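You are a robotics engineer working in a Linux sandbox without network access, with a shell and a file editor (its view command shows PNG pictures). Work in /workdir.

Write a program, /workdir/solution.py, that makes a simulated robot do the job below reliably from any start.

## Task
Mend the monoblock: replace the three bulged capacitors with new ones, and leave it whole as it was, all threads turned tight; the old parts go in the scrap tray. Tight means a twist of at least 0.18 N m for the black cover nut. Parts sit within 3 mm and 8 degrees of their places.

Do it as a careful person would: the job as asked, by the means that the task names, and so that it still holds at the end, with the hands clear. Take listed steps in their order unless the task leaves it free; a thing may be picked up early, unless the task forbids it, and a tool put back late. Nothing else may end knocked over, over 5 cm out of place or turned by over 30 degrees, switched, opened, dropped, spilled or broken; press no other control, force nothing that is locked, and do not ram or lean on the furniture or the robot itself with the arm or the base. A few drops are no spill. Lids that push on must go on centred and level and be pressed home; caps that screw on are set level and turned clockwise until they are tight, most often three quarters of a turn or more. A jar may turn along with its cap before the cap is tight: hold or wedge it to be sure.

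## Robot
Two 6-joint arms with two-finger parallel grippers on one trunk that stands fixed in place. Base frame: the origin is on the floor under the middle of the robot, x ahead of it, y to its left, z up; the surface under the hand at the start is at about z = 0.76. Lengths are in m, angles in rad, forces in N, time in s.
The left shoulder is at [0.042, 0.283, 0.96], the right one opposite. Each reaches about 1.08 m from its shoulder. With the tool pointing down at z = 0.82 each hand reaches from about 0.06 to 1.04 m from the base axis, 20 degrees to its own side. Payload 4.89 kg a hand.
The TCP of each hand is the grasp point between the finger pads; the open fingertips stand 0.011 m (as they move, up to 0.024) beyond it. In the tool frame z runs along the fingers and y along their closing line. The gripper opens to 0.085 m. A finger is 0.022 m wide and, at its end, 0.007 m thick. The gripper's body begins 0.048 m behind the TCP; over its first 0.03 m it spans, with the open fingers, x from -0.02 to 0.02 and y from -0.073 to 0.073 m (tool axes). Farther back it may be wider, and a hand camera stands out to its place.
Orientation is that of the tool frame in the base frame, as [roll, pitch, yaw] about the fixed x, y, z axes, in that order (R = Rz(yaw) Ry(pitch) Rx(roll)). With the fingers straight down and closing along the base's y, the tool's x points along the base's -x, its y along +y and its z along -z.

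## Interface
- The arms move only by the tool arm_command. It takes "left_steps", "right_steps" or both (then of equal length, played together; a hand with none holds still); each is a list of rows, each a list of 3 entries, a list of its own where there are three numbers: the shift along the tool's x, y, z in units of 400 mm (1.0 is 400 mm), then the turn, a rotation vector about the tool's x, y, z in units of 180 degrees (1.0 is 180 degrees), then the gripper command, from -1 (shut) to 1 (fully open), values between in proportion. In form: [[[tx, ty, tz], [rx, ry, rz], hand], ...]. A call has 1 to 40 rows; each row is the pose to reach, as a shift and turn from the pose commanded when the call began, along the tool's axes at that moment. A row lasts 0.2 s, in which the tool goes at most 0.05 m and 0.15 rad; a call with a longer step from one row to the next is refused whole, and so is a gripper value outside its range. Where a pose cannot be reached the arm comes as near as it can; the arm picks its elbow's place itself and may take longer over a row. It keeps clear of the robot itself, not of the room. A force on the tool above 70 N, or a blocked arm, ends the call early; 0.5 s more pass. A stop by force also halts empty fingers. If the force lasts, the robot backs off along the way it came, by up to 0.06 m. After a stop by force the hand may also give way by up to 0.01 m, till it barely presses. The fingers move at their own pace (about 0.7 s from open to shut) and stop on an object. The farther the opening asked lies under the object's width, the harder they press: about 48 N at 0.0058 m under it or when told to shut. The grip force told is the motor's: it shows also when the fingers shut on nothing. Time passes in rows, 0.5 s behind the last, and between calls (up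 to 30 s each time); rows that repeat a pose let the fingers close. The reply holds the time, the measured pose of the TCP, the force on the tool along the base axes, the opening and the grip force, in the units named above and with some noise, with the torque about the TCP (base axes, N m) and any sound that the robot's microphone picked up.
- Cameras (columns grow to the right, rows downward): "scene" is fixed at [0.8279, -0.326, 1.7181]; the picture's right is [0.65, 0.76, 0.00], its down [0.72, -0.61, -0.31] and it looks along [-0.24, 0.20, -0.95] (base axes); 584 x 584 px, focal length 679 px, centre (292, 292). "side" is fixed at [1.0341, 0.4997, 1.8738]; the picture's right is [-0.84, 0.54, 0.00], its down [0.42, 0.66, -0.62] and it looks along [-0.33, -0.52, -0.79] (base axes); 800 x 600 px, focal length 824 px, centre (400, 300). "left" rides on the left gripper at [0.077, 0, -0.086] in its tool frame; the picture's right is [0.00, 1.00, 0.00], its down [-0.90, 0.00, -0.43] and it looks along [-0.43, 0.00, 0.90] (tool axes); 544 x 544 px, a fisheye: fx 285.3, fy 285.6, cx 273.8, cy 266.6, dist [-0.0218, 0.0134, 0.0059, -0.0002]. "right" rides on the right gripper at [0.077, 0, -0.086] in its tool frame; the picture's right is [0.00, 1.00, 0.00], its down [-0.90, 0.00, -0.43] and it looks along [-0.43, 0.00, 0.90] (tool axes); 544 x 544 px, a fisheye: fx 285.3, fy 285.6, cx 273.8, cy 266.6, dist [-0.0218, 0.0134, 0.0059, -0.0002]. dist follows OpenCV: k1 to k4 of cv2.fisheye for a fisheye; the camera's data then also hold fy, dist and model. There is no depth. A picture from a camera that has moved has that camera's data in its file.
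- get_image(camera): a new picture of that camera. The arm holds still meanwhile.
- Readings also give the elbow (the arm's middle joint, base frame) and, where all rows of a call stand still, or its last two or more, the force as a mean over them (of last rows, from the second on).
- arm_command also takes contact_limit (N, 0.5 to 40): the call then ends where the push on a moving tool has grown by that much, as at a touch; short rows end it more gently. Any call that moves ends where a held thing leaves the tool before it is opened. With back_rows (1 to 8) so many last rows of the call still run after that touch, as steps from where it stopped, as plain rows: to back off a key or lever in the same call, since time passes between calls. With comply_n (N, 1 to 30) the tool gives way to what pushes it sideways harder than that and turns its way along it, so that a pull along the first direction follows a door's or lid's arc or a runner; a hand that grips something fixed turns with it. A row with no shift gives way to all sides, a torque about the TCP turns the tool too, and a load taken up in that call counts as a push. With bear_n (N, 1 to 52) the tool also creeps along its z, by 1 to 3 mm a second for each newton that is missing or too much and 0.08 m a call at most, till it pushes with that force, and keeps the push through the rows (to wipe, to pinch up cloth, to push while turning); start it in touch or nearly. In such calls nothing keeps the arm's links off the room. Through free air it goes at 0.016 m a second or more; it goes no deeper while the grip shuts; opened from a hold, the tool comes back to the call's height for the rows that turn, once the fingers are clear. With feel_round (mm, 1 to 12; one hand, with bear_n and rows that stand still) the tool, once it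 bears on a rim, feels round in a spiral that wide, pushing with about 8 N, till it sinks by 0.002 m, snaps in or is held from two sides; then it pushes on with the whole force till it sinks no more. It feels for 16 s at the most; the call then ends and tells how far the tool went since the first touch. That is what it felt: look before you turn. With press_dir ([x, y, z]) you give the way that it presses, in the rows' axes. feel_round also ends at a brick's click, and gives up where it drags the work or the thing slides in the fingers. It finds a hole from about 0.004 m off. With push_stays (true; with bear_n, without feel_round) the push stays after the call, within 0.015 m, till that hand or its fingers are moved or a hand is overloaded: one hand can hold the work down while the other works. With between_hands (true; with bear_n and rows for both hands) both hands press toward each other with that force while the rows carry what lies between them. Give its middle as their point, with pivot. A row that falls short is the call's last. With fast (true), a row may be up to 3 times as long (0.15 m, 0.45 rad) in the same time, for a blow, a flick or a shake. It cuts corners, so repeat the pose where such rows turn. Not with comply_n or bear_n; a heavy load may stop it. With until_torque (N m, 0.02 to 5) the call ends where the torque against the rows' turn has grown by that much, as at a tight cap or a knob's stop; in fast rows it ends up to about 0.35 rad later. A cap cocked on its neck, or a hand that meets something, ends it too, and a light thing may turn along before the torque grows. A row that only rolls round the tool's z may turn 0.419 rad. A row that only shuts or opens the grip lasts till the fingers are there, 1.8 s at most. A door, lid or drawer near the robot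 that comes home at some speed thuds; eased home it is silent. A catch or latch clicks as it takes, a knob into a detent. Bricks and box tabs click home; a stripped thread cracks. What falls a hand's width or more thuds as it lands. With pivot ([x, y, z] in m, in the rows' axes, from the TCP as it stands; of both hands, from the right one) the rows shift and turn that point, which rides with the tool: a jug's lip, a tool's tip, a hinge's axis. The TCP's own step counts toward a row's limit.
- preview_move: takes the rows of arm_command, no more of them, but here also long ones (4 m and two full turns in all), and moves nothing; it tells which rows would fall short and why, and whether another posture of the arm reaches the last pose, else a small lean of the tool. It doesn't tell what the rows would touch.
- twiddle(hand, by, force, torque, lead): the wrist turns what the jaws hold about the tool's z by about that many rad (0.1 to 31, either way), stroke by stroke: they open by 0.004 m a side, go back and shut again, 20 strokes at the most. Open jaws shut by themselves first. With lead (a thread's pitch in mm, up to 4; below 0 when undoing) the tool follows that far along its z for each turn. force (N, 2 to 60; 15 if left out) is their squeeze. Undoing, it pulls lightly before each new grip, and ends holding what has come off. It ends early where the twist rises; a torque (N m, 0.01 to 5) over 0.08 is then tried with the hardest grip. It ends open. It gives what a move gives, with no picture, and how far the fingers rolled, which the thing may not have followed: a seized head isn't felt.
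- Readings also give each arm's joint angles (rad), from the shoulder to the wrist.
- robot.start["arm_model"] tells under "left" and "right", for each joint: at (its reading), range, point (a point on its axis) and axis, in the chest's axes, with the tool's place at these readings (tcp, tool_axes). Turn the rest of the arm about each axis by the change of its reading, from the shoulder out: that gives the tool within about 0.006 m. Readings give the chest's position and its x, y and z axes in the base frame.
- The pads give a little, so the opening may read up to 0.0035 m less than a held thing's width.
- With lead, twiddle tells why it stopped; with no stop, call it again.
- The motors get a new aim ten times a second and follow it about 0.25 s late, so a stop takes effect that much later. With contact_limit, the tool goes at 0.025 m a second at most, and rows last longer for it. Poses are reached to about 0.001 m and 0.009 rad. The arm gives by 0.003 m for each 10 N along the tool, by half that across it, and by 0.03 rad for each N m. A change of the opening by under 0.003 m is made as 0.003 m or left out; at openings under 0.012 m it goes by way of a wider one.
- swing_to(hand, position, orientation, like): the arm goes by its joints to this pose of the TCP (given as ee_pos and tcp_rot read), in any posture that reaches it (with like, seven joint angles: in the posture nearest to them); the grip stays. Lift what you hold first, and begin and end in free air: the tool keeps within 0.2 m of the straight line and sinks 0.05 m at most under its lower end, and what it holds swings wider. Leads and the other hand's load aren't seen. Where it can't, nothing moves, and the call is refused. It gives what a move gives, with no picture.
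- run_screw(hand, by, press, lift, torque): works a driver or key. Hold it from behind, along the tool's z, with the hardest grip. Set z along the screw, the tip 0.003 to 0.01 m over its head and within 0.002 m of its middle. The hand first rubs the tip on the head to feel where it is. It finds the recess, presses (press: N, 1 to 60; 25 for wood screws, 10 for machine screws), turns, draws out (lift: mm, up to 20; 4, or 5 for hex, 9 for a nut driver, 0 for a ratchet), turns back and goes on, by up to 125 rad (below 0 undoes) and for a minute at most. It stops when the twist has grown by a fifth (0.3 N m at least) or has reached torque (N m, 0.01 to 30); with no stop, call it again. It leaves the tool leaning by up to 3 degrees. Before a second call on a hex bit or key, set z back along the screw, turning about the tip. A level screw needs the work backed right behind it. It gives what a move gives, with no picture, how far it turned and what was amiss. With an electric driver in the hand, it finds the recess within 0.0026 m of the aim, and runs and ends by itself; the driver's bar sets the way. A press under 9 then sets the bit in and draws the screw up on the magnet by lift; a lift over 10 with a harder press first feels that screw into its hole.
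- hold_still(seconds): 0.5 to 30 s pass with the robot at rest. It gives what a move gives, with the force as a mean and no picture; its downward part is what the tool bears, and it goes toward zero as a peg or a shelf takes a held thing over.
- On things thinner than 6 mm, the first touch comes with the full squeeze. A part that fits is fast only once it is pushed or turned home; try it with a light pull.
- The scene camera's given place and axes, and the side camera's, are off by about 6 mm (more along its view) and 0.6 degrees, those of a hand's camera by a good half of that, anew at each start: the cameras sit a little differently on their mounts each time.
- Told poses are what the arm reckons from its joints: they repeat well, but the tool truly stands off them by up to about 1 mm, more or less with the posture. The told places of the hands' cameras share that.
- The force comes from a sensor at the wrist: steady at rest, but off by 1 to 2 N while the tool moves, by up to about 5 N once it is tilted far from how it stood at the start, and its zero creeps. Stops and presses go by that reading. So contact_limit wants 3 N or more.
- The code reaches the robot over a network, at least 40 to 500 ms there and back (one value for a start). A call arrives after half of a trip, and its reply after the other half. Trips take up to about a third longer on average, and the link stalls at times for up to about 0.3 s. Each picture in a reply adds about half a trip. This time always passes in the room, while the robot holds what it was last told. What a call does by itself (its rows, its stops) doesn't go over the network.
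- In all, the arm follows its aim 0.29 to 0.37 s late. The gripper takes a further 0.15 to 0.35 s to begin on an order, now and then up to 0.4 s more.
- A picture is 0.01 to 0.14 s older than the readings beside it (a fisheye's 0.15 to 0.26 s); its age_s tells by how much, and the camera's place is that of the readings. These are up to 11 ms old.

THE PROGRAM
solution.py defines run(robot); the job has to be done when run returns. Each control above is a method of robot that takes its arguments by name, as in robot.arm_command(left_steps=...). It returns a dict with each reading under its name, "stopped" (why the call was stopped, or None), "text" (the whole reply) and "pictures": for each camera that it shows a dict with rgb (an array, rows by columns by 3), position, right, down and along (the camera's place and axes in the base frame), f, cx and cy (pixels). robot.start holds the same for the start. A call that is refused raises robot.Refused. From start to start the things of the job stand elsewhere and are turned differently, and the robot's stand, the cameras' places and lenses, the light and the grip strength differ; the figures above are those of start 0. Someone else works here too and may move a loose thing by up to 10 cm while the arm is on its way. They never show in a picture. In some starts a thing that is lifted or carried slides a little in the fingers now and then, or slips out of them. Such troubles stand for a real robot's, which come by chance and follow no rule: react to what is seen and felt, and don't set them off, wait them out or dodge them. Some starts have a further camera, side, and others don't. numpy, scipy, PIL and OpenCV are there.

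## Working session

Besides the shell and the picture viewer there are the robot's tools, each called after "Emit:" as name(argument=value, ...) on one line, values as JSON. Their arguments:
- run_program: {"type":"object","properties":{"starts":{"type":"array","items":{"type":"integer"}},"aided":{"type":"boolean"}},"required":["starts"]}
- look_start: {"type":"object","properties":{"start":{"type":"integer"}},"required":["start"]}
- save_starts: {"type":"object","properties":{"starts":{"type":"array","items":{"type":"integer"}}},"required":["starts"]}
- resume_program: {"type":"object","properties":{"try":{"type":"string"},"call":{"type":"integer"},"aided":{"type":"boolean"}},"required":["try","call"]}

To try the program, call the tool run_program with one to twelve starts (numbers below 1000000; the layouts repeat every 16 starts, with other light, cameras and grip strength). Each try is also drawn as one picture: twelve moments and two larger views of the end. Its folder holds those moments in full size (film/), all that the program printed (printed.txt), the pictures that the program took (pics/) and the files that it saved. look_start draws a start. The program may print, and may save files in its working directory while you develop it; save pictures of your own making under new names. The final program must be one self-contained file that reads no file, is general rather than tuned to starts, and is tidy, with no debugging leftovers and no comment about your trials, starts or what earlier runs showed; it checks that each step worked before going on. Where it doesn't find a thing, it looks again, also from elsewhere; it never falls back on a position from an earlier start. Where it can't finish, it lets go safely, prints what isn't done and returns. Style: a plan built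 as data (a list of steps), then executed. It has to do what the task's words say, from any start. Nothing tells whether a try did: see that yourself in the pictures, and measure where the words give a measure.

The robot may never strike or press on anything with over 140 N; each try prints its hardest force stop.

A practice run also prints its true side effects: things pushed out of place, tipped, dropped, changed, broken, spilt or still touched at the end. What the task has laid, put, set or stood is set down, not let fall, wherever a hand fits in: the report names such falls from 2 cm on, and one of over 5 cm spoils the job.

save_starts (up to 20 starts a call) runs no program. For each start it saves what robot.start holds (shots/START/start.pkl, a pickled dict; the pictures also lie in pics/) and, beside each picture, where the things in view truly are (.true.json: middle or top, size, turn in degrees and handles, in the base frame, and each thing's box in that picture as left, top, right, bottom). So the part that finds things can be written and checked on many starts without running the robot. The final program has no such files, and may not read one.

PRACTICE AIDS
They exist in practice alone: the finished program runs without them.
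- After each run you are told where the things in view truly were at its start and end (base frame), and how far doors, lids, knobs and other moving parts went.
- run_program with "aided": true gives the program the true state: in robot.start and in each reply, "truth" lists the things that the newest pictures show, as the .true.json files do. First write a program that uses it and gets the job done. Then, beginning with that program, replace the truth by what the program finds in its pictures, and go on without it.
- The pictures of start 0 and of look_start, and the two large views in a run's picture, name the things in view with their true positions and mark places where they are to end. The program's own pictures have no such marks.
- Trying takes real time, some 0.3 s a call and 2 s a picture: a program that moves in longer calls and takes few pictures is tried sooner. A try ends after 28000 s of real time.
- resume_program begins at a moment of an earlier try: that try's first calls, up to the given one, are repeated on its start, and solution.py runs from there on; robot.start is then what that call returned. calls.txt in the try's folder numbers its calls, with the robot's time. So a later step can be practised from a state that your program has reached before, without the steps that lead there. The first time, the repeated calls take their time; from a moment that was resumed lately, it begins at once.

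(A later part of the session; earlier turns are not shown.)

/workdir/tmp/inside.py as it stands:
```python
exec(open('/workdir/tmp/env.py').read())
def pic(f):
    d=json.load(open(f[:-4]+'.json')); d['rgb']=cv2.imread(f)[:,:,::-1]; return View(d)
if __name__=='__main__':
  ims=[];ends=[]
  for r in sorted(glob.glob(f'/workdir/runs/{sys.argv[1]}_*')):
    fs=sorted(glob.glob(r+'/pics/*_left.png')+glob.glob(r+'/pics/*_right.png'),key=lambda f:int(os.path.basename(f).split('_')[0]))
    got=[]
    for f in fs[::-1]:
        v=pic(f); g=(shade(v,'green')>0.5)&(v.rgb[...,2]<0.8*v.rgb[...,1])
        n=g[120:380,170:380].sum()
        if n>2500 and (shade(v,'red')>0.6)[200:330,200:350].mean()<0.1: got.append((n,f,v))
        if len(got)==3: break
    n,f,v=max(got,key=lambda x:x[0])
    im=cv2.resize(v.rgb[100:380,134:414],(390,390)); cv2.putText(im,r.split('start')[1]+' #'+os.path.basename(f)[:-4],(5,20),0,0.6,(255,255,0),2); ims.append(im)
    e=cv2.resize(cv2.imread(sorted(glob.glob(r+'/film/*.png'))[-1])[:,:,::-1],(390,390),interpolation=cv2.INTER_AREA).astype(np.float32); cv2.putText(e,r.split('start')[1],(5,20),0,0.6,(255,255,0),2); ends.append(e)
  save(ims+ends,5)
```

```bash
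cd /workdir && cat dev/e_things.py
```

```text
# ---------------------------------------------------------------- things

def post(radius, top, x=0.0, y=0.0):
    return radius, radius, top, x, y, radius


def walls(half_x, half_y, top, thick):
    return ([(thick / 2, half_y, top, side * (half_x - thick / 2)) for side in (-1, 1)]
            + [(half_x, thick / 2, top, 0.0, side * (half_y - thick / 2)) for side in (-1, 1)])


def axial_frame(place, axis, across=-UP):
    """The frame of a round thing: z along its axis, x as near as can be to across."""
    y = np.cross(axis, across)
    y = unit(y if np.linalg.norm(y) > 0.1 else np.cross(axis, [1, 0, 0]))
    return pose(place, np.stack([np.cross(y, axis), y, axis], 1))


def on_its_side(radius, yaw, hold):
    """The frame of a round thing that lies on the origin, with the hand that holds it above."""
    return axial_frame(UP * radius, heading(yaw)) @ flat_pose(0, 0, 0, -bearing(hold[2, :3]))


STUDS, PEGS, SOCKETS, ROW = (-0.083, 0.083), (-0.068, 0.068), (0.042, 0.0, -0.042), 0.022
CIRCUIT, LID, STUD_TOP, FOAM_TOP = 0.022, 0.076, 0.083, 0.013


class Thing:
    """A thing that stands flat; its frame is at its foot. The first of its looks is what it is sought by.
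    Its sags are the slides down the fingers that one picture can tell apart."""

    name, looks, shape = "", [], []
    width = grip_height = clear_height = 0.0
    least_match, play, sags = GOOD_MATCH, 0.003, [0.0]

    def __init__(self, seat=None):
        self.frame, self.seat, self.mounted = None, seat, seat is not None
        self.fallen, self.misses = False, 0

    def solids(self):
        return [block(self.frame, *solid) for solid in self.shape]

    def balls(self):
        half_x, half_y, top = self.shape[0][:3]
        size = half_x - 0.002 if self.looks[0].radius else (half_x - 0.002, half_y - 0.002)
        rim = Prism("", size, 0, count=max(12, int((half_x + half_y) / 0.003))).points
        return np.vstack([np.c_[rim + UP * z, np.full(len(rim), 0.002)] for z in np.linspace(0.002, top, int(top / 0.02) + 2)])

    def middle(self):
        return carry(self.frame, UP * self.looks[0].high)

    def held_looks(self):
        return self.looks

    def drop(self, frame):
        self.frame, self.mounted, self.fallen = flat_pose(*frame[:3, 3], yaw_of(frame)), False, True

    def refit(self, views, frame, width=0.006, askew=False):
        return fit(views, self.looks, frame, (0.01, 0.01, 0.012, 0.3, 0.3, 0.1) if askew else (0.01, 0.01, 0.001, 0, 0, 0.1), width)

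    def search(self, views, room, centre, reach, count=4):
        """Where the pictures show such a thing: frames and matches. What has fallen may lie askew on anything."""
        board = room.bench + BOARD_HEIGHT
        levels = set() if self.mounted else {room.bench, board, room.floor(centre, [self])}
        levels |= set() if self.seat is None else {board + self.seat[2, 3]}
        found = [self.refit(views, seed, 0.01) for level in levels
                 for seed in candidates(views, self.looks[0], level, centre, reach, count)]
        for level in board + np.arange(0, 0.09, 0.015) if self.fallen else ():
            for seed in candidates(views, self.looks[0], level, centre, reach, count):
                frame, match = self.refit(views, self.refit(views, seed, 0.012, True)[0], 0.005, True)
                if frame[2, 2] > 0.998:
                    frame, match = self.refit(views, flat_pose(*frame[:3, 3], yaw_of(frame)), 0.003)
                found.append((frame, 0.85 * match * (room.bench - 0.002 < frame[2, 3] < board + 0.1 and frame[2, 2] > 0.8)))
        return found

    def find(self, views, room, centre=None, reach=0.13, outside=()):
        """Updates its frame from the pictures; tells whether they show it, outside the solids given."""
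        known = self.frame
        found = self.search(views, room, known[:3, 3] if centre is None else centre, reach)
        if known is not None:
            frame, match = self.refit(views, known)
            found.append((frame, 1.15 * match))
        rivals = [*outside, *(other.solids()[0] for other in room.things if other is not self and other.frame is not None
                              and other.looks[0].colour == self.looks[0].colour)]
        found = [(frame, match) for frame, match in found if match > self.least_match and room.holds(frame[:3, 3])
                 and all(outline_distance(rival, frame[:3, 3]) > 0.002 for rival in rivals)]
        if found:
            self.frame = self.steadied(max(found, key=lambda one: one[1])[0], views, room)
        return bool(found)

    def steadied(self, frame, views, room):
        """The frame turned by halves to the way the thing was known to face."""
        facing = 0.0 if self.frame is None else yaw_of(self.frame)
        return frame @ flat_pose(0, 0, 0, np.pi * (abs(wrap(yaw_of(frame) - facing)) > QUARTER))

    def span(self, grasp):
        return self.width

    def resting(self, yaw, hold):
        """Its frame when a hand that holds it so has set it down on the origin."""
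        return flat_pose(0, 0, 0, yaw)

    def grasp(self, yaw, tilt):
        """A tool pose in its frame that takes it from above."""
        return backed(pose(UP * (self.grip_height + 0.006 * abs(tilt)), fingers_down(yaw, tilt)), tip_depth(self.width))

    def grasps(self):
        """The ways to take it, and what each costs."""
        ways = grid((QUARTER, -QUARTER), (0, 0.1, -0.1, 0.2, -0.2))
        return np.array([self.grasp(yaw, tilt) for yaw, tilt in ways]), 3 * np.abs(ways[:, 1])


class Board(Thing):
    """Its shape takes in the floor space before the bench, past either end, where furniture stands."""

    name = "job board"
    looks = [Prism("teal", (0.115, 0.37), 0, BOARD_HEIGHT, count=160)]
    shape = [(0.115, 0.37, BOARD_HEIGHT)] + [(0.5, 0.4, 0.28, -0.75, y) for y in (-0.97, 0.97)]


class Foam(Thing):
    name = "foam strip"

    def __init__(self, half_length):
        super().__init__()
        self.looks = [Prism("pink", (0.015, half_length), 0, FOAM_TOP), Prism("pink", (0.0015, half_length), FOAM_TOP, hole=True)]
        self.shape = [(0.015, half_length, FOAM_TOP)]
        self.slots = grid([0], np.linspace(0.018 - half_length, half_length - 0.018, int(half_length / 0.01)), [FOAM_TOP])

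    def berths(self):
        """Frames of a capacitor that stands with its pins in the slot."""
        return self.frame @ spread([Cap.upright(QUARTER), Cap.upright(-QUARTER)], self.slots)


class Tray(Thing):
    name = "scrap tray"
    looks = [Prism("yellow", (0.0745, 0.0475), 0, 0.025, count=80)]
    shape = [(0.075, 0.0475, 0.004)] + walls(0.075, 0.0475, 0.025, 0.004)
    floor = grid(np.arange(-0.066, 0.067, 0.002), np.arange(-0.038, 0.039, 0.002), [0.004])
    filled = 0

    def contents(self, views):
        """The points of its floor, 2 mm apart, that something lies on."""
        points = carry(self.frame, self.floor + UP * Cap.RADIUS)
        seen = np.array([view.sample(view.usable, points) for view in views]) > 0
        yellow = np.array([view.sample(shade(view, "yellow"), points) for view in views]) * seen
        return self.floor[seen.any(0) & (yellow.max(0) < 0.55 * np.percentile(yellow.max(0), 60))]


class Chassis(Thing):
    name = "chassis"
    looks = ([Prism("green", (0.06, 0.095), 0.03, count=80, sides=(0, 2)), Prism("black", (0.06, 0.1), 0.03, count=100, sides=(1, 3))]
             + [Prism("green", 0.017, CIRCUIT + 0.0006, x=ROW, y=y, hole=True, count=14) for y in SOCKETS])
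    shape = ([(0.065, 0.1, CIRCUIT), (0.065, 0.108, 0.018), (0.0135, 0.046, 0.038, -0.038, -0.042), (0.0135, 0.026, 0.026, -0.039, 0.045)]
             + walls(0.065, 0.1, 0.03, 0.004) + [post(0.0045, STUD_TOP, y=y) for y in STUDS] + [post(0.004, 0.062, ROW, y) for y in PEGS])

    def socket(self, views, y):
        """A capacitor's seat in an empty socket, with x toward the socket's white half."""
        ways = heading(np.arange(36) * np.pi / 18)
        points = carry(self.frame, np.vstack([ways * r for r in (0.009, 0.012, 0.015)]) + (ROW, y, CIRCUIT))
        green = np.max([view.sample(shade(view, "green"), points) * view.sample(view.usable, points) for view in views], 0)
        mark = -np.clip(green, 0, 0.6).reshape(3, -1).mean(0) @ ways / len(ways)
        if np.linalg.norm(mark) < 0.06:
            raise Trouble("the white mark of a socket is not to be seen")
        return axial_frame((ROW, y, CIRCUIT + Cap.HALF), -UP, heading(bearing(mark) - wrap(bearing(mark), QUARTER)))

    def rests(self, y):
        """Tool poses in which shut fingers bear on the bare strip beside a socket, and the lever that each gives."""
        ways = grid((-0.002, -0.012, -0.017, -0.022), np.arange(-0.048, 0.09, 0.012), np.arange(12) * np.pi / 6,
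                    (-0.35, -0.5, -0.65, -0.8, 0.45, 0.65))
        edges = grid((-1, 1), (-1, 1)) * (0.065, 0.1)
        levers = ((0.4 * np.abs(edges) + np.abs(ways[:, None, :2] - edges)) / np.abs(edges - (ROW, y))).min((1, 2))
        tools = [pose((x, y, CIRCUIT), fingers_down(yaw, tilt)) @ pose((0.011 * np.sign(tilt), 0, -tip_depth(0))) for x, y, yaw, tilt in ways]
        return self.frame @ np.array(tools)[levers > 0.72], levers[levers > 0.72]


class Cover(Thing):
    name = "cover"
    looks = [Prism("red", (0.065, 0.1), 0, 0.046, count=80)]
    shape = [(0.065, 0.1, 0.046), (0.006, 0.04, 0.066)] + [(0.013, 0.095, 0.051, x) for x in (-0.051, 0.051)]
    width, grip_height, clear_height = 0.012, 0.051, 0.053
    play, sags = 0.005, [0.0, 0.005]


class Bar(Thing):
    name = "hold-down bar"
    looks = [Prism("white", (0.009, 0.076), 0, 0.005, count=80)] + [Prism("white", 0.003, 0.005, y=y, hole=True, count=20) for y in PEGS]
    shape = [(0.009, 0.076, 0.005), (0.004, 0.035, 0.017)]
    width, grip_height, clear_height = 0.008, 0.0072, 0.008

    def refit(self, views, frame, width=0.006, askew=False):
        """The note and the chassis's sides are as white as the bar, but lack its plain ends with a hole in each."""
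        frame, match = super().refit(views, frame, width, askew)
        rings = heading(np.arange(12) * np.pi / 6) * vec(0.0012, 0.0025, 0.0047, 0.006)[:, None, None]
        end = np.vstack([*rings + (0, PEGS[1], 0), grid(np.linspace(-0.006, 0.006, 5), np.linspace(0.043, 0.061, 10), [0])])
        points, shown = carry(frame, end * [[[1, 1, 0]], [[1, -1, 0]]] + UP * 0.005), np.zeros(2)
        for view in views:
            inner, outer, plain = np.split(view.sample(shade(view, "white"), points), [24, 48], 1)
            hole = np.percentile(outer, 12, axis=1) - np.percentile(inner, 12, axis=1)
            shown = np.maximum(shown, hole * (plain.std(1) < 0.13 * plain.mean(1)) * view.sample(view.usable, points).all(1))
        return frame, match * (1.0 if self.mounted else np.clip(shown / 0.2, 0, 1).mean())

    def search(self, views, room, centre, reach, count=4):
        """It is also sought by its two holes."""
        found, level = super().search(views, room, centre, reach, count), room.bench + BOARD_HEIGHT
        chart, ring = Chart(centre, reach + PEGS[1], 0.001), np.abs(np.hypot(*np.indices((13, 13)) - 6) - 5.3) < 1
        plane = chart.plane(level + 0.005)
        flats = [view.sample(shade(view, "white"), plane) * view.sample(view.usable, plane) for view in views]
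        score = np.max([cv2.erode(flat, ring.astype(np.uint8)) - cv2.blur(flat, (4, 4)) for flat in flats], 0)
        holes = chart.place(np.argwhere((score == ndimage.maximum_filter(score, 7)) & (score > 0.3)), level)
        return found + [self.refit(views, flat_pose(*(a + b) / 2, bearing(a - b) + QUARTER), 0.002) for a, b in combinations(holes, 2)
                        if not self.mounted and abs(np.linalg.norm(a - b) - np.ptp(PEGS)) < 0.003]

    def grasps(self):
        ways = grid((QUARTER, -QUARTER), np.arange(-4, 5) / 10, (0, 0.02, -0.02))
        return np.array([shifted(self.grasp(yaw, tilt), (0, y, 0)) for yaw, tilt, y in ways]), np.abs(ways) @ (0, 3, 30)


class Nut(Thing):
    """A knurled head on a narrow collar. One that has fallen over is turned back a quarter at a time."""

    RADIUS, COLLAR, HEAD = 0.012, 0.0048, 0.0094
    FLIP = pose(UP * 2 * HEAD, spin([np.pi, 0, 0]))
    name = "cover nut"
    looks = [Prism("black", RADIUS, COLLAR, 0.014, glossy=True)]
    shape = [post(RADIUS, 0.014)]
    width, grip_height, clear_height = 2 * RADIUS, 0.004, 0.007

    @property
    def least_match(self):
        """Shadows mimic a nut that lies askew better than one that lies flat."""
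        return 0.55 if self.fallen else 0.42

    def search(self, views, room, centre, reach, count=4):
        """A fallen one is also sought on its head, on its edge, where the collar hides some of its outline,
        and beside the monoblock, where not every picture shows it."""
        found = super().search(views, room, centre, reach, count)
        for level in {room.bench + BOARD_HEIGHT, room.floor(centre, [self])} if self.fallen else ():
            for seed in candidates(views, self.looks[0], level, centre, reach, count):
                for way in [-UP, *heading(np.arange(4) * np.pi / 4)]:
                    frame = axial_frame(seed[:3, 3] + UP * self.HEAD, way) @ pose(-UP * self.HEAD)
                    frame, match = self.refit(views, self.refit(views, frame, 0.012, True)[0], 0.004, True)
                    found.append((frame, match * (1.2 if abs(frame[2, 2]) < 0.2 else 0.85)))
                if 1 < len(clear := [view for view in views if not room.hides(view, seed[:3, 3])]) < len(views):
                    frame, match = self.refit(clear, self.refit(clear, seed, 0.012, True)[0], 0.004, True)
                    found.append((frame, 0.85 * match))
        return found

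    def steadied(self, frame, views, room):
        """The collar's side shows in the head's height where it lies, and in its outline where it stands on edge."""
        def collar_shows(frame):
            rim = carry(frame, heading(np.arange(12) * np.pi / 6) * 0.006 + UP * 0.0015)
            return sum((np.clip(view.sample(shade(view, "black"), rim), 0.3, 0.9) - 0.9) @ view.sample(view.usable, rim) for view in views)

        if not self.fallen:
            return frame
        if abs(frame[2, 2]) < 0.8:
            return max((frame, frame @ self.FLIP), key=collar_shows)
        head = carry(frame, UP * self.HEAD)
        upright = not 0 < head[2] - room.floor(head, [self]) < self.HEAD - self.COLLAR / 2
        return frame if upright == (frame[2, 2] > 0) else frame @ self.FLIP

    def resting(self, yaw, hold):
        if hold[2, 2] < 0:
            return super().resting(yaw, hold)
        return on_its_side(self.RADIUS, yaw, hold) @ pose(-UP * self.HEAD)

    def top_grasps(self, tilts):
        ways = grid(np.arange(24) * np.pi / 12, tilts)
        return np.array([self.grasp(yaw, tilt) for yaw, tilt in ways]), np.abs(ways[:, 1])

    def grasps(self):
        grasps, costs = self.top_grasps(np.arange(-4, 5) * 0.15)
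        from_below = [self.FLIP @ pose(UP * 0.011, fingers_down(yaw, side * np.pi / 4)) @ pose((0.004 * side, 0, -tip_depth(self.width)))
                      for yaw, side in grid(np.arange(24) * np.pi / 12, (1, -1))]
        return np.concatenate([grasps, from_below]), vec(costs, np.full(len(from_below), 3))


def cap_grasp(azimuth, lean, side, along, depth):
    """A tool pose in a capacitor's frame that closes across it; at lean 0 the fingers point the way of the pins."""
    out = heading(azimuth)
    z, x = UP * np.cos(lean) + out * np.sin(lean), side * (out * np.cos(lean) - UP * np.sin(lean))
    return pose(UP * along + z * (depth - tip_depth(Cap.width)), np.stack([x, np.cross(z, x), z], 1))


class Cap(Thing):
    """A capacitor. Its frame is in the middle of its can, with z along the pins and x toward the stripe."""

    RADIUS, HALF, PINS = 0.0125, 0.015, 0.007
    width, clear_height = 2 * RADIUS, PINS
    play = 0.006

    def __init__(self, colour, seat=None):
        super().__init__(seat)
        self.name, self.least_match = ("new capacitor", GOOD_MATCH) if colour == "blue" else ("bulged capacitor", 0.38)
        self.looks = [Prism(colour, self.RADIUS, -self.HALF, self.HALF, count=32)]
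        self.face = Prism(colour, 0.0085, -self.HALF, hole=True, count=24)
        self.tries = 0

    @classmethod
    def upright(cls, yaw):
        """Its frame where the can stands on the origin."""
        return axial_frame(UP * cls.HALF, -UP, heading(yaw))

    def resting(self, yaw, hold):
        """On its side; if it is held by one end, on the other."""
        if hold[2, 2] > 0.75:
            return shifted(self.upright(yaw + QUARTER), UP * self.PINS)
        return flat_pose(0, 0, self.HALF, yaw) if hold[2, 2] < -0.75 else on_its_side(self.RADIUS, yaw, hold)

    @property
    def standing(self):
        return self.frame[2, 2] < -0.9

    def solids(self):
        upright = abs(self.frame[2, 2])
        flat = np.sqrt(max(0.0, 1 - upright ** 2))
        frame = flat_pose(*self.frame[:3, 3], float(bearing(self.frame[:3, 2])))
        top = self.HALF * upright + self.RADIUS * flat + self.PINS * max(0.0, self.frame[2, 2])
        return [block(frame, self.HALF * flat + self.RADIUS * upright, self.RADIUS, top, rounding=self.RADIUS * upright)]

    def balls(self):
        rim = heading(np.arange(10) * np.pi / 5) * (self.RADIUS - 0.003)
        points = np.vstack([rim + UP * z for z in (-0.012, 0, 0.012)] + [UP * (self.HALF + self.PINS - 0.003)])
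        return np.c_[points, np.full(len(points), 0.003)]

    def middle(self):
        return self.frame[:3, 3]

    def held_looks(self):
        return self.looks + [self.face]

    def drop(self, frame):
        self.frame, self.mounted = frame, False

    def refit(self, views, frame, width=0.006):
        """Its outline has to show and to match. The side of one that stands is in shadow, so its top counts too;
        a brown one that lies has to be brown all over, since the bench's grain can mimic its outline."""
        can, slack = self.looks[0], (0.005, 0.005, 0.005, 0.3, 0.3, 0)
        frame, match = fit(views, [can], frame, slack, width)
        ways = np.tile(can.normals, (5, 1))
        side = ways * self.RADIUS + UP * np.repeat(np.linspace(-0.011, 0.011, 5), len(can.normals))[:, None]
        if abs(frame[2, 2]) > 0.75:
            top = Prism(can.colour, self.RADIUS, np.sign(frame[2, 2]) * self.HALF, count=64)
            frame, match = fit(views, [can, top], frame, slack, 0.003)
        elif can.colour == "brown":
            lit = carry(frame, side[ways @ frame[2, :3] > 0.3])
            match *= min(np.mean(np.max([view.sample(shade(view, "brown"), lit) for view in views], 0) > 0.45) / 0.5, 1)
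        shown = sum(view.sample(view.usable, carry(frame, 1.4 * side)).mean() ** 4 for view in views)
        return frame, match * min(shown / 1.8, 1)

    def search(self, views, room, centre, reach, count=4):
        blob, found, tried = Prism(self.looks[0].colour, 0.0135, 0), [], []
        ways = [UP, *heading(np.arange(4) * np.pi / 4), *unit(heading(np.arange(4) * QUARTER) + 1.4 * UP)]
        for seed in [s for rise in (0.016, 0.036, 0.056) for s in candidates(views, blob, room.bench + rise, centre, reach, count, room.holds)]:
            near = [view for view in views if room.in_sight(view, seed[:3, 3])]
            near = sorted(near, key=lambda view: np.linalg.norm(view.eye - seed[:3, 3]))[:5]
            place = fit(near, self.looks, seed, (0.01, 0.01, 0.015, 0, 0, 0), 0.012)[0][:3, 3]
            new = all(np.linalg.norm(place - other) > 0.008 for other in tried)
            if new and len(near) > 1 and room.bench < place[2] < room.floor(place) + 0.05:
                tried.append(place)
                found.append(max((self.refit(near, axial_frame(place, way)) for way in ways), key=lambda one: one[1]))
        found.sort(key=lambda one: -one[1])
        return [one for k, one in enumerate(found) if all(apart(one[0], better) > 0.018 for better, _ in found[:k])]

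    def steadied(self, frame, views, room):
        return frame

    def side_grasps(self, leans, sides, alongs, depths):
        """Ways to take it across the can, from no flatter than the gripper allows, and what each costs."""
        ways = grid(np.arange(24) * np.pi / 12, leans, sides, alongs, depths)
        grasps = np.array([cap_grasp(*way) for way in ways])
        tools = self.frame @ grasps
        cant, steep = np.abs(tools[:, 2, 1]), -tools[:, 2, 2]
        costs = 1.5 * cant + 0.3 * (1 - steep) + 15 * np.abs(ways[:, 3] - alongs[0]) + 250 * np.abs(ways[:, 4] - depths[0])
        good = (cant < 0.52) & (steep > 0.6)
        return grasps[good], costs[good]

    def top_grasps(self):
        return self.side_grasps((0, 0.06, 0.12, 0.2), (1, -1), (0.007,), (0,))

    def slanted_grasps(self):
        """Ways to take it so that it can be stood on its pins."""
        return self.side_grasps((0.91, 0.82), (1,), (0, -0.002), (0.005, 0.004))

    def end_grasps(self):
        """Ways to take it by its two ends, above the pins."""
        ways = grid(np.arange(-4, 5) * 0.13, (1, -1), (0, 0.005, -0.005), (0, 0.1, -0.1))
        frames = [pose(axes=np.stack([side * np.cross(UP, heading(turn)), side * UP, heading(turn)], 1))
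                  @ pose((offset, 0, -0.0068), spin([cant, 0, 0])) @ pose(-UP * tip_depth(2 * self.HALF)) for turn, side, offset, cant in ways]
        return np.array(frames), 0.7 + np.abs(ways) @ (1, 0, 40, 5)

    def foot_grasps(self):
        """Ways to take it from above where its pins point up."""
        grasps, costs = self.side_grasps(np.pi - np.arange(1, 6) * 0.11, (1, -1), (0, 0.004, 0.008), (0,))
        return grasps, costs + 0.5

    def grasps(self):
        """Ways to take it so that it can be set down elsewhere."""
        across = self.side_grasps(QUARTER + np.arange(-4, 5) * 0.2, (1, -1), (0, 0.005, -0.005), (0.006, 0.0035, 0.0015))
        others = self.end_grasps() if abs(self.frame[2, 2]) < 0.3 else self.foot_grasps()
        return tuple(np.concatenate(both) for both in zip(across, others))

    def span(self, grasp):
        return 2 * self.HALF if abs(grasp[2, 1]) > 0.7 else self.width

    def read_ends(self, views, room):
        """Points its frame along the pins: the other end has a bare metal disc. Levels it where it lies or stands."""
        place, pins = self.frame[:3, 3], self.frame[:3, 2]
        views = [view for view in views if room.in_sight(view, place)]
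        if abs(pins[2]) < 0.2 or abs(pins[2]) > 0.99:
            pins = unit(pins * [1, 1, 0]) if abs(pins[2]) < 0.2 else UP
            slack = (0.002, 0.002, 0.002, 0, 0, 0.1 * (pins[2] == 0))
            self.frame = fit(views, self.looks, axial_frame(place, pins), slack, 0.002, np.eye(3))[0]
        ring, evidence = heading(np.arange(24) * np.pi / 12), 0.0
        for view in views:
            eye = carry(inverse(self.frame), view.eye)
            end = UP * np.sign(eye[2]) * self.HALF
            points, square = carry(self.frame, np.vstack([ring * 0.0107, ring * 0.005]) + end), abs(unit(eye - end)[2])
            if square > 0.25 and view.sample(view.usable, points).all():
                outer, inner = np.median(view.sample(shade(view, self.looks[0].colour), points).reshape(2, -1), 1)
                evidence -= np.sign(eye[2]) * square * np.clip(outer, 0, 1) * (0.6 - inner / max(outer, 0.1))
        self.frame = axial_frame(self.frame[:3, 3], self.frame[:3, 2] * (1 if evidence >= 0 else -1))

    def read_stripe(self, views, frame):
        """The frame turned so that its x points at the white mark on the top, or None if that doesn't show."""
        angles = np.radians(np.arange(360))
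        points = carry(frame, np.vstack([heading(angles) * r for r in (0.0098, 0.0105, 0.0112)]) - UP * self.HALF)
        total, weight = np.zeros(360), np.zeros(360)
        for view in views:
            square = -unit(carry(inverse(frame), view.eye))[2]
            blue = view.sample(shade(view, "blue"), points).reshape(3, -1).mean(0)
            if square > 0.3 and np.median(blue) > 0.25:
                seen = square * view.sample(view.usable, points).reshape(3, -1).min(0)
                total, weight = total + seen * np.clip(1 - blue / np.median(blue), -0.2, 1), weight + seen
        pale, offset = total / (weight + 0.05), np.abs(wrap(angles))
        kernel = (offset < 0.45) / np.mean(offset < 0.45) - ((offset > 0.6) & (offset < 1.0)) / np.mean((offset > 0.6) & (offset < 1.0))
        score = np.array([pale @ np.roll(kernel, k) for k in range(360)]) / 360
        if score.max() < 0.4:
            return None
        offset = wrap(angles - angles[np.argmax(score)])
        mark = np.clip(2 * pale - 0.5, 0, 1) * (np.abs(offset) < 0.8)
        return frame @ flat_pose(0, 0, 0, angles[np.argmax(score)] + mark @ offset / mark.sum())
```

```bash
cd /workdir && cat dev/d_space.py dev/h_run.py
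```

```text
# ---------------------------------------------------------------- room to move

def block(frame, half_x, half_y, top, x=0.0, y=0.0, rounding=0.0):
    """An upright solid on the bench, given in a frame: place, heading, half sizes, corner radius, top."""
    place = carry(frame, (x, y, top))
    return vec(place[:2], yaw_of(frame), half_x, half_y, rounding, place[2])


def outline_distance(solid, points):
    x, y, yaw, half_x, half_y, rounding, _ = solid
    dx, dy = points[..., 0] - x, points[..., 1] - y
    u = np.abs(dx * np.cos(yaw) + dy * np.sin(yaw)) - half_x + rounding
    v = np.abs(dy * np.cos(yaw) - dx * np.sin(yaw)) - half_y + rounding
    return corner_distance(u, v) - rounding


def corner_distance(u, v):
    return np.hypot(np.maximum(u, 0), np.maximum(v, 0)) + np.minimum(np.maximum(u, v), 0)


class Room:
    """What stands on the bench: the known things, and outlines of the clutter behind them at a few heights."""

    FAR = 0.03

    def __init__(self, bench, things):
        self.bench, self.things = bench, things
        self.chart, self.open_part, self.clutter, self.bare = None, None, [], []

    def solids(self, skip=()):
        return [solid for thing in self.things if thing.frame is not None and thing not in skip for solid in thing.solids()]

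    def parking(self, side):
        """Where the idle hand of that side waits."""
        return vec(0.5, np.sign(side) * 0.45, self.bench + 0.34)

    def holds(self, point):
        """Whether a point is over the open part of the bench, the only place where things are sought."""
        return self.open_part is None or outline_distance(self.open_part, point) < 0

    def floor(self, point, skip=()):
        """The height of the highest broad surface under a point."""
        return max([self.bench] + [s[6] for s in self.solids(skip) if min(s[3:5]) > 0.014 and outline_distance(s, point) < 0])

    def hides(self, view, point):
        """Whether something broad stands between a camera and a point."""
        line = np.linspace(point + UP * 0.008, view.eye, 30)[1:]
        return any(((outline_distance(s, line) < 0) & (line[:, 2] < s[6])).any() for s in self.solids() if min(s[3:5]) > 0.03)

    def in_sight(self, view, point):
        return bool(view.sample(view.usable, point[None])[0]) and not self.hides(view, point)

    def map(self, views, board, caps):
        """Whatever is neither wood nor board is clutter, up to where some view sees past it."""
        self.chart = chart = Chart(board.frame[:3, 3] + [0.06, 0, 0], (0.28, 0.62), 0.002)
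        cells = chart.plane(0)
        off_board = outline_distance(board.solids()[0], cells)
        beside = (off_board > 0) & (np.abs(cells[..., 0] - board.frame[0, 3]) < 0.115)
        off_caps = np.min([outline_distance(cap.solids()[0], cells) for cap in caps] + [np.ones(chart.shape)], 0)

        def distance(mask):
            return (ndimage.distance_transform_edt(~mask) - ndimage.distance_transform_edt(mask) - 0.5 + mask) * chart.cell

        def covered(colours, height):
            shown, seen = chart.votes(views, colours, self.bench + height)
            return shown < np.minimum(1.2, 0.45 * seen + 0.01)

        def without_specks(mask):
            patches = ndimage.label(ndimage.binary_opening(mask, np.ones((2, 2))))[0]
            return (patches > 0) & (np.bincount(patches.ravel())[patches] > 60)

        wood = ["wood", "lit wood"]
        behind = (off_board > 0.002) & (cells[..., 0] > board.frame[0, 3] - 0.1) & (covered(wood, 0) | ~beside)
        self.clutter = [(self.bench + top, distance(without_specks(covered(["wood", "teal"], section) & behind & (off_caps > spare))))
                        for section, top, spare in ((0.009, 0.018, 0.002), (0.027, 0.033, 0.014), (0.045, 0.05, 0.02))]
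        grounds = ((["teal", "white"], BOARD_HEIGHT, off_board < 0), (["teal"], BOARD_HEIGHT, off_board < 0), (wood, 0, beside))
        self.bare = [(self.bench + height, colours, distance(ndimage.binary_opening(covered(colours, height) | ~area, np.ones((3, 3)))))
                     for colours, height, area in grounds]

    def gaps(self, points, radii, skip=()):
        """How far each ball is from the nearest thing, up to FAR."""
        flat, radii = points.reshape(-1, 3), np.broadcast_to(radii, points.shape[:-1]).reshape(-1)
        low = flat[:, 2] - radii
        gap = np.minimum(low - self.bench, self.FAR)
        for solid in self.solids(skip):
            k = np.flatnonzero(low < solid[6] + self.FAR)
            k = k[np.abs(flat[k, :2] - solid[:2]).max(1) < np.hypot(*solid[3:5]) + radii[k] + self.FAR]
            gap[k] = np.minimum(gap[k], corner_distance(outline_distance(solid, flat[k]), flat[k, 2] - solid[6]) - radii[k])
        for top, distance in self.clutter:
            k = np.flatnonzero(low < top + self.FAR)
            gap[k] = np.minimum(gap[k], corner_distance(self.chart.read(distance, flat[k]), flat[k, 2] - top) - radii[k])
        return gap.reshape(points.shape[:-1])

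    def clearance(self, tools, balls, skip=()):
        """The least gap of a set of balls at each tool pose."""
        return self.gaps(carry(np.asarray(tools), balls[:, :3]), balls[:, 3], skip).min(-1)

    def arm_clearance(self, chain, tools):
        joints = chain.links(chain.joints(tools)[0])[1]
        return self.gaps(joints, 0.07).min(-1)

    def leeway(self, hand, tools, opening, skip=(), lift=0.03):
        """The least gap of the gripper at each pose and on the way in; -1 where the arm cannot work there."""
        tools = np.asarray(tools).reshape(-1, 4, 4)
        way = np.stack([backed(tools, by) for by in (0, 0.012, 0.026, HOVER)] + [pose(UP * lift) @ tools])
        good = hand.chain.joints(way)[1].min(0) > 0.002
        good &= np.linalg.norm(backed(way, 0.16)[..., :3, 3] - self.parking(-hand.chain.base[1]), axis=-1).min(0) > 0.2
        good[good] = self.arm_clearance(hand.chain, way[::3, good]).min(0) > 0.004
        balls = np.vstack([finger_balls(opening), body_balls(opening) + [0, 0, 0, 0.003]])
        gap = np.full(len(tools), -1.0)
        gap[good] = self.clearance(way[:3, good], balls, skip).min(0)
        return gap

    def free_spots(self, rim, colour, turns, margin):
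        """Frames on bare ground at which a thing with that rim and colour shows, and has a margin to everything else."""
        outline = np.unique(np.vstack([rim * [share, share, 0] for share in (1, 0.66, 0.33, 0)]).round(4), axis=0)
        spots = []
        for level, bare in ((level, bare) for level, colours, bare in self.bare if colour not in colours):
            places = self.chart.place(np.argwhere(bare[::5, ::5] > np.abs(outline).max(0)[:2].min() + 0.006) * 5, level)
            frames = spread([flat_pose(0, 0, 0, turn) for turn in turns], places)
            frames = frames[self.chart.read(bare, carry(frames, outline)).min(1, initial=1) > 0.006]
            for solid in self.solids():
                if solid[6] > level + 0.003:
                    frames = frames[outline_distance(solid, carry(frames, outline)).min(1, initial=1) > margin]
            spots.append(frames)
        return np.unique(np.concatenate(spots), axis=0)


def tip_depth(opening):
    """How far the fingertips stand beyond the TCP."""
    return np.sqrt(0.0575 ** 2 - (opening / 2 - 0.0057) ** 2) - 0.0335


def finger_balls(opening):
    half, tip = opening / 2, tip_depth(opening)
    one = np.vstack([grid(np.linspace(-0.01, 0.01, 5), [half + 0.001, half + 0.006], [tip - 0.001], [0.001]),
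                     grid([-0.0075, 0, 0.0075], [half + 0.0035], tip - np.arange(0.006, 0.037, 0.0075), [0.0035]),
                     grid([-0.0025, 0.0025], [half + 0.009], tip - vec(0.013, 0.02, 0.027, 0.034), [0.0048])])
    return np.vstack([one, one * [1, -1, 1, 1]])


def body_balls(opening):
    half, tip = opening / 2, tip_depth(opening)
    knuckle, heel = vec(half + 0.005, tip - 0.043), vec(half + 0.022, tip - 0.05)
    outer = vec(min(0.056 + 0.33 * half, 0.062), -0.064 - 0.58 * half)
    links = [(0.007, (knuckle + heel) / 2)] + [(0.007, p) for p in np.linspace(heel, outer, 5)]
    links += [(0.012, p) for p in np.linspace(knuckle, (0.0127, -0.083), 4)]
    one = np.array([(side * x, y, z, 0.0075) for x, (y, z) in links for side in (-1, 1)])
    rim = heading(np.arange(12) * np.pi / 6) * 0.03 - UP * 0.113
    camera = carry(pose((0.0825, 0, -0.101), spin([0, -0.445, 0])), grid(*[[-0.007, 0.007]] * 3))
    return np.vstack([one, one * [1, -1, 1, 1],
                      grid([0], [-0.022, 0, 0.022], [-0.07, -0.09], [0.02]),
                      np.c_[rim, np.full(12, 0.009)], grid([0], [0], [-0.14, -0.17, -0.2], [0.041]),
                      grid([-0.049, -0.035], [-0.011, 0.011], [-0.092, -0.104, -0.116], [0.0075]),
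                      np.c_[camera, np.full(8, 0.008)], [(0.048, 0, -0.12, 0.008), (0.063, 0, -0.113, 0.008)]])


def tool_balls(opening):
    return np.vstack([finger_balls(opening), body_balls(opening)])


def arm_balls(hand, tool, opening):
    """Balls in the base frame around a gripper and its wrist."""
    balls = tool_balls(opening)[::2] + [0, 0, 0, 0.003]
    joints = hand.chain.links(hand.chain.joints(tool)[0])[1]
    return np.vstack([np.c_[carry(tool, balls[:, :3]), balls[:, 3]], np.c_[joints, np.full(4, 0.06)]])


def ball_gap(a, b):
    return (cdist(a[:, :3], b[:, :3]) - a[:, 3:] - b[:, 3]).min()


def route(room, hand, goal, other_arm, margin=0.014):
    """The lowest clear way to a pose: up, across (gently with a load), down. Near its ends it may be as tight as they are."""
    chain, start, balls, pace = hand.chain, hand.aim, hand.sweep(), 0.022 if hand.held else 0.045
    ends = np.array([start[:3, 3], goal[:3, 3]])
    tight = np.minimum(room.clearance([start, goal], balls) - 0.001, margin)
    arm_tight = min(room.arm_clearance(chain, start) - 0.002, 0)
    arms_apart = min(ball_gap(arm_balls(hand, start, hand.opening), other_arm) - 0.001, 0.004)
    for level in ends[:, 2].min() + np.arange(0, 0.24, 0.012):
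        a, b = (shifted(t, UP * max(0, level - t[2, 3])) for t in (start, goal))
        path, legs = [start], []
        for leg, poses in enumerate((straight(start, a, 0.03), chain.swing(a, b, pace), straight(b, goal, 0.03))):
            for t in poses:
                t = goal if np.allclose(t, goal) else chain.within_reach(t, 0.003)
                path += straight(path[-1], t, 0.048, 0.147) if not np.allclose(t, path[-1], atol=1e-5) else []
            path += path[-1:] if len(path) > len(legs) + 1 else []
            legs += [leg] * (len(path) - len(legs) - 1)
        if not legs:
            return [goal]
        tools, legs = map(np.array, zip(*[(t, leg) for a, b, leg in zip(path, path[1:], legs) for t in straight(a, b, 0.008, 0.05)]))
        across = (np.maximum(tight, 0) + 0.005 + 0.3 * cdist(tools[:, :2, 3], ends[:, :2])).min(1).clip(None, margin)
        if ((chain.joints(tools)[1] > 0).all() and (room.arm_clearance(chain, tools) > arm_tight * (legs == 0)).all()
                and (room.clearance(tools, balls) >= np.choose(legs, [tight[0], across, tight[1]])).all()
                and all(ball_gap(arm_balls(hand, t, hand.opening), other_arm) > arms_apart for t in path[1:])):
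            return path[1:]
    raise Trouble("there is no clear way for the arm")


def plan(job):
    """The job as a list of steps: what each does, and the call that does it."""
    return [
        ("find the monoblock", job.glance),
        ("look the bench over", job.survey),
        *[("unscrew a cover nut", job.unscrew, nut) for nut in job.nuts],
        ("lift off the cover", job.take_off, job.cover),
        ("lift off the hold-down bar", job.take_off, job.bar),
        *[("pull a bulged capacitor and scrap it", job.scrap, cap) for cap in job.bulged],
        *[("fit a new capacitor", job.fit_new, y) for y in SOCKETS],
        ("put the hold-down bar back", job.put_back, job.bar),
        ("put the cover back", job.put_back, job.cover),
        *[("screw a cover nut tight", job.screw_on, nut) for nut in job.nuts[::-1]],
        ("take the hands clear", job.withdraw),
    ]


def attempt(name, action, *things):
    """Tells whether the action worked, and prints why if it did not."""
    try:
        action(*things)
        return True
    except Trouble as trouble:
        print(f"{name}: {trouble}")
        return False


def carry_out(job, name, action, *things):
    """Tries a step a few times, letting go in between. Tells whether it worked."""
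    for _ in range(6):
        if attempt(name, action, *things):
            return True
        if not any(attempt("let go", job.let_go) for _ in range(3)):
            attempt("let go", job.set_down_anywhere)
    return False


def run(robot):
    job = Job(robot)
    steps = plan(job)
    while steps and carry_out(job, *steps[0]):
        steps.pop(0)
    if steps:
        attempt("take the hands clear", job.withdraw)
        print("Not done:", "; ".join(name for name, *_ in steps))
    else:
        print("The monoblock is mended.")
```

```bash
cd /workdir && cat dev/b_hand.py; cat tmp/mk_all.sh
```

```text
# ---------------------------------------------------------------- cameras

class View:
    """One picture with the camera that took it."""

    def __init__(self, picture, mount=np.eye(4)):
        self.rgb = np.asarray(picture["rgb"], np.float32)
        axes = np.stack([picture["right"], picture["down"], picture["along"]], 1)
        self.told = pose(picture["position"], Rotation.from_matrix(axes).as_matrix())
        self.frame = self.told @ mount
        self.focal = vec(picture["f"], picture.get("fy", picture["f"]))
        self.centre = vec(picture["cx"], picture["cy"])
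        self.fisheye = picture.get("model") == "fisheye"
        self.dist = vec(picture.get("dist", []), np.zeros(5))[:5]
        rows, columns = np.indices(self.rgb.shape[:2])
        lens = np.hypot(columns - self.centre[0], rows - self.centre[1]) < 1.05 * self.focal[0]
        self.usable = (lens | (not self.fisheye)).astype(np.uint8)
        self.layers, self.tool = {}, None

    @property
    def eye(self):
        return self.frame[:3, 3]

    def pixels(self, points):
        p = (np.asarray(points) - self.eye) @ self.frame[:3, :3]
        k = self.dist
        if self.fisheye:
            r = np.hypot(p[..., 0], p[..., 1]) + 1e-12
            angle = np.arctan2(r, p[..., 2])
            a2 = np.minimum(angle * angle, 2.0)
            flat = p[..., :2] * (angle * (1 + a2 * (k[0] + a2 * (k[1] + a2 * (k[2] + a2 * k[3])))) / r)[..., None]
        else:
            flat = p[..., :2] / np.maximum(p[..., 2:], 1e-6)
            r2 = np.minimum((flat * flat).sum(-1), 1.0)
            flat = flat * (1 + r2 * (k[0] + r2 * (k[1] + r2 * k[4])))[..., None]
        return self.centre + self.focal * flat

    def hide(self, tool, balls):
        """Marks the pixels that these balls of a tool cover as not usable."""
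        centres = carry(tool, balls[:, :3])
        depth = (centres - self.eye) @ self.frame[:3, 2]
        sizes = self.focal[0] * (1.25 * balls[:, 3] + 0.001) / np.linalg.norm(centres - self.eye, axis=1)
        for (u, v), size in zip(self.pixels(centres[depth > 0.02]), sizes[depth > 0.02]):
            cv2.circle(self.usable, (int(u), int(v)), int(size + 1), 0, -1)

    def hide_load(self, balls):
        """Marks all that lies behind a held thing as not usable."""
        points = carry(self.tool, (balls[:, None, :3] + 2 * balls[:, None, 3:] * grid(*[(-0.6, 0.6)] * 3)).reshape(-1, 3))
        cv2.fillConvexPoly(self.usable, cv2.convexHull(self.pixels(points).astype(np.int32)), 0)

    def sample(self, image, points, outside=0):
        """Values of an image of this view at points in the room."""
        uv = self.pixels(points).astype(np.float32)
        flat = uv.reshape(-1, 2)
        rows = np.concatenate([flat, np.zeros((512 - len(flat) % 512, 2), np.float32)]).reshape(-1, 512, 2)
        values = cv2.remap(image, rows, None, cv2.INTER_LINEAR, borderValue=(outside,) * 4)
        return values.reshape(-1, *image.shape[2:])[:len(flat)].reshape(uv.shape[:-1] + image.shape[2:])


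# ---------------------------------------------------------------- arms

class Link:
    """The line to the robot; keeps the newest readings."""

    def __init__(self, robot):
        self.robot, self.last = robot, robot.start

    def call(self, name, **arguments):
        try:
            reply = getattr(self.robot, name)(**arguments)
        except self.robot.Refused as refusal:
            raise Trouble(f"the robot refused {name}: {refusal}") from refusal
        if "t" in reply:
            self.last = reply
        return reply


class Hand:
    """One arm with its gripper and camera."""

    def __init__(self, link, side):
        self.link, self.side = link, side
        self.chain = Chain(link.robot.start, side)
        self.aim = self.now
        self.opening = min(self.width, 0.085)
        self.mount = np.eye(4)
        self.camera = inverse(self.now) @ View(link.robot.start["pictures"][side]).told
        self.held, self.hold, self.held_width = None, np.eye(4), 0.0
        self.unladen = self.push

    def reading(self, name):
        return np.array(self.link.last[f"{self.side}_{name}"], float)

    @property
    def now(self):
        return pose(self.reading("ee_pos"), Rotation.from_euler("xyz", self.reading("tcp_rot")).as_matrix())

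    @property
    def width(self):
        return float(self.reading("grip_width"))

    @property
    def push(self):
        """The upward force on the tool."""
        return float(self.reading("force")[2])

    @property
    def twist(self):
        return float(self.reading("ft_torque")[2])

    def facing(self, point):
        """The yaw at which the camera is between the shoulder and a point."""
        return float(bearing(point - self.chain.base))

    def reaches(self, point):
        return np.linalg.norm((point - self.chain.base)[:2]) < 0.93

    def load_balls(self):
        if not self.held:
            return np.zeros((0, 4))
        balls = self.held.balls()
        return np.c_[carry(self.hold, balls[:, :3]), balls[:, 3]]

    def load_above(self, frame):
        return (self.now @ self.hold)[2, 3] - frame[2, 3]

    def balls(self, *openings):
        """Balls in the tool frame that wrap what the gripper holds, and itself: as it is, or at these openings."""
        openings = openings if openings and not self.held else [self.width]
        return np.vstack([*map(tool_balls, openings), self.load_balls()])

    def sweep(self):
        """The same for the fingers' whole way to the opening asked."""
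        return self.balls(*np.linspace(self.width, self.opening, int(abs(self.opening - self.width) / 0.018 + 1.85)))

    def heard(self, sound):
        return any(sound in line for line in self.link.last["text"].splitlines() if "heard" in line)

    def play(self, poses, **options):
        """Runs through the poses. Returns why it stopped early, or None."""
        grip = float(np.clip(self.opening / 0.085 * 2 - 1, -1, 1))
        for first in range(0, len(poses), 40):
            part, back = poses[first:first + 40], inverse(self.aim)
            steps = [back @ t for t in part]
            rows = [[(s[:3, 3] / 0.4).tolist(), (Rotation.from_matrix(s[:3, :3]).as_rotvec() / np.pi).tolist(), grip]
                    for s in steps]
            reply = self.link.call("arm_command", **{f"{self.side}_steps": rows}, **options)
            stopped = reply["stopped"] or ("out of reach" if "out of reach" in reply["text"] else None)
            self.aim = part[-1]
            if stopped or "bear_n" in options:
                same_axes = np.allclose(steps[-1][:3, :3], np.eye(3), atol=1e-6) and "measured one" not in reply["text"]
                self.aim = pose(self.now[:3, 3], (self.aim if same_axes else self.now)[:3, :3])
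            if self.held and (self.width < self.held_width - 0.004 or "left the tool" in reply["text"]):
                lost, self.held = self.held, None
                lost.drop(self.now @ self.hold)
                raise Trouble(f"the {lost.name} slipped out of the fingers")
            if stopped:
                return stopped
        return None

    def slide(self, target, step=0.04, rest=0, **options):
        return self.play(straight(self.aim, target, step) + [target] * rest, **options)

    def shift(self, by, step=0.04, rest=0, **options):
        return self.slide(shifted(self.aim, by), step, rest, **options)

    def feel(self, by, step=0.002, limit=4.0):
        """Shifts slowly till it touches something; tells whether it did."""
        return self.shift(by, step, contact_limit=limit) is not None

    def bear(self, force, rows=8, **options):
        """Pushes straight down with that force for a moment. Tells whether something snapped in."""
        self.play([self.aim] * rows, bear_n=force, press_dir=(-self.aim[2, :3]).tolist(), **options)
        return self.heard("snap")

    def feel_round(self, force, width):
        """Bears on a rim, feels round for the hole, and pushes down into it. Tells whether something snapped in."""
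        return self.bear(force, 3, feel_round=width)

    def ease(self):
        """Takes the push off what the tool bears on."""
        for _ in range(8):
            if (load := self.push - self.unladen) < 4:
                return
            self.shift(UP * load * GIVE, rest=1)
            self.aim = pose(self.now[:3, 3], self.aim[:3, :3])

    def settle(self, target, point=(0, 0, 0), within=0.0003):
        """In free air: brings a point of the tool to where it is at the target pose."""
        for _ in range(3):
            if np.linalg.norm(turn_between(self.now, self.aim)) > 0.014:
                self.aim = self.now
            elif np.linalg.norm(miss := carry(target, point) - carry(self.now, point)) < within:
                return
            else:
                self.aim = shifted(target, -miss)
            self.slide(target, rest=1)

    def relax(self):
        """Takes the strain off the arm."""
        self.slide(pose(self.now[:3, 3], self.aim[:3, :3]))

    def press(self, force):
        """Feels its way down and bears on what it meets."""
        self.unladen = self.push
        if not self.feel(-UP * 0.022):
            raise Trouble("the fingers found nothing to bear on")
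        for _ in range(8):
            if (lack := force - (self.push - self.unladen)) < 4:
                return
            self.shift(-UP * lack * GIVE, 0.003, rest=1)
        raise Trouble("what the fingers bear on gives way")

    def holds_fast(self):
        """A light pull at what the fingers grip, till that resists or comes along."""
        start, height = self.aim, self.now[2, 3]
        for pull in (0.0025, 0.004, 0.0055):
            self.slide(shifted(start, UP * (height + pull - start[2, 3])), rest=2)
            if self.push < self.unladen - 3:
                break
            if self.now[2, 3] - height > 0.001:
                return False
        self.slide(start)
        return True

    def grip(self, opening):
        self.opening = opening
        self.play([self.aim])

    def pinch(self, width):
        """Grips hard; tells whether something of that width is between the fingers."""
        self.grip(width - 0.007 if width > 0.015 else 0.0)
        return abs(self.width - width + 0.0005) < 0.0028

    def look(self):
        view = View(self.link.call("get_image", camera=self.side)["pictures"][self.side], self.mount)
        view.tool = view.told @ inverse(self.camera)
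        view.hide(view.tool, tool_balls(self.width))
        return view
cd /workdir; (python3 tmp/mock.py 0 1 2 4 7 8 9 > tmp/m1.txt 2>&1 & python3 tmp/mock.py 3 10 11 12 13 14 15 > tmp/m2.txt 2>&1; wait); cat tmp/m1.txt tmp/m2.txt | uniq -c | cut -c5-200
```

```bash
cd /workdir && ls runs/041* -d; cat runs/041*115*/printed.txt 2>/dev/null || ls runs/041; cat tmp/lg.sh; python3 tmp/inside.py 041
```

```text
runs/041_start110
runs/041_start111
runs/041_start112
runs/041_start113
runs/041_start114
runs/041_start115
runs/041_start116
runs/041_start117
runs/041_start118
runs/041_start119
fit a new capacitor: a new capacitor does not go into its socket
let go: there is no free place for a new capacitor
let go: there is no free place for a new capacitor
let go: there is no free place for a new capacitor
A cover nut is tight, at 0.29 N m.
A cover nut is tight, at 0.28 N m.
The monoblock is mended.
#!/bin/bash
# lg.sh run from to  (compact log)
awk -v a=$2 -v b=$3 '{ if (match($0,/^   \[[0-9]+\]/)) { n=substr($0,5,RLENGTH-5)+0 } if (n>=a && n<=b) print }' /workdir/runs/$1/log.txt | grep -v '\] pic' | sed -E "s/^ +//; s/\['contact_limit'/[cl/; s/'contact_limit'/cl/; s/\[.stopped in row ([0-9]+) \([a-z]+ hand\): (.{0,40}).*/STOP\1 \2/; s/ z\[[-0. ]*1\.\]//g" | cut -c1-${4:-150}Traceback (most recent call last):
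  File "/workdir/tmp/inside.py", line 14, in <module>
    n,f,v=max(got,key=lambda x:x[0])
          ~~~^^^^^^^^^^^^^^^^^^^^^^^
ValueError: max() iterable argument is empty
```

```bash
cd /workdir && cat tmp/inside.py; ls runs/041_start115 | head; head -c 600 runs/041_start115/calls.txt
```

```text
exec(open('/workdir/tmp/env.py').read())
def pic(f):
    d=json.load(open(f[:-4]+'.json')); d['rgb']=cv2.imread(f)[:,:,::-1]; return View(d)
if __name__=='__main__':
  ims=[];ends=[]
  for r in sorted(glob.glob(f'/workdir/runs/{sys.argv[1]}_*')):
    fs=sorted(glob.glob(r+'/pics/*_left.png')+glob.glob(r+'/pics/*_right.png'),key=lambda f:int(os.path.basename(f).split('_')[0]))
    got=[]
    for f in fs[::-1]:
        v=pic(f); g=(shade(v,'green')>0.5)&(v.rgb[...,2]<0.8*v.rgb[...,1])
        n=g[120:380,170:380].sum()
        if n>2500 and (shade(v,'red')>0.6)[200:330,200:350].mean()<0.1: got.append((n,f,v))
        if len(got)==3: break
    n,f,v=max(got,key=lambda x:x[0])
    im=cv2.resize(v.rgb[100:380,134:414],(390,390)); cv2.putText(im,r.split('start')[1]+' #'+os.path.basename(f)[:-4],(5,20),0,0.6,(255,255,0),2); ims.append(im)
    e=cv2.resize(cv2.imread(sorted(glob.glob(r+'/film/*.png'))[-1])[:,:,::-1],(390,390),interpolation=cv2.INTER_AREA).astype(np.float32); cv2.putText(e,r.split('start')[1],(5,20),0,0.6,(255,255,0),2); ends.append(e)
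  save(ims+ends,5)
calls.txt
film
film.png
pics
printed.txt
solution.py
1 0.2 s get_image
2 0.5 s get_image
3 0.9 s get_image
4 1.2 s get_image
5 3.3 s arm_command
6 5.5 s arm_command
7 5.8 s get_image
8 7.8 s arm_command
9 8.0 s get_image
10 10.6 s arm_command
11 10.8 s get_image
12 13.4 s arm_command
13 13.6 s get_image
14 16.4 s arm_command
15 16.7 s get_image
16 19.8 s arm_command
17 20.0 s get_image
18 22.2 s arm_command
19 22.4 s get_image
20 24.8 s arm_command
21 25.1 s get_image
22 31.8 s arm_command
23 34.6 s arm_command
24 34.8 s get_image
25 36.8 s arm_command
26 37.0 s get_image
27 39.6 s arm_command
28 39.8 s get_image
29 42.4 s arm_command
30 42.6 s 
```

```bash
cd /workdir && sed -i 's/    n,f,v=max(got,key=lambda x:x\[0\])/    n,f,v=max(got,key=lambda x:x[0]) if got else (0,fs[-1],pic(fs[-1]))/' tmp/inside.py && python3 tmp/inside.py 041
```

```text
(no output)
```

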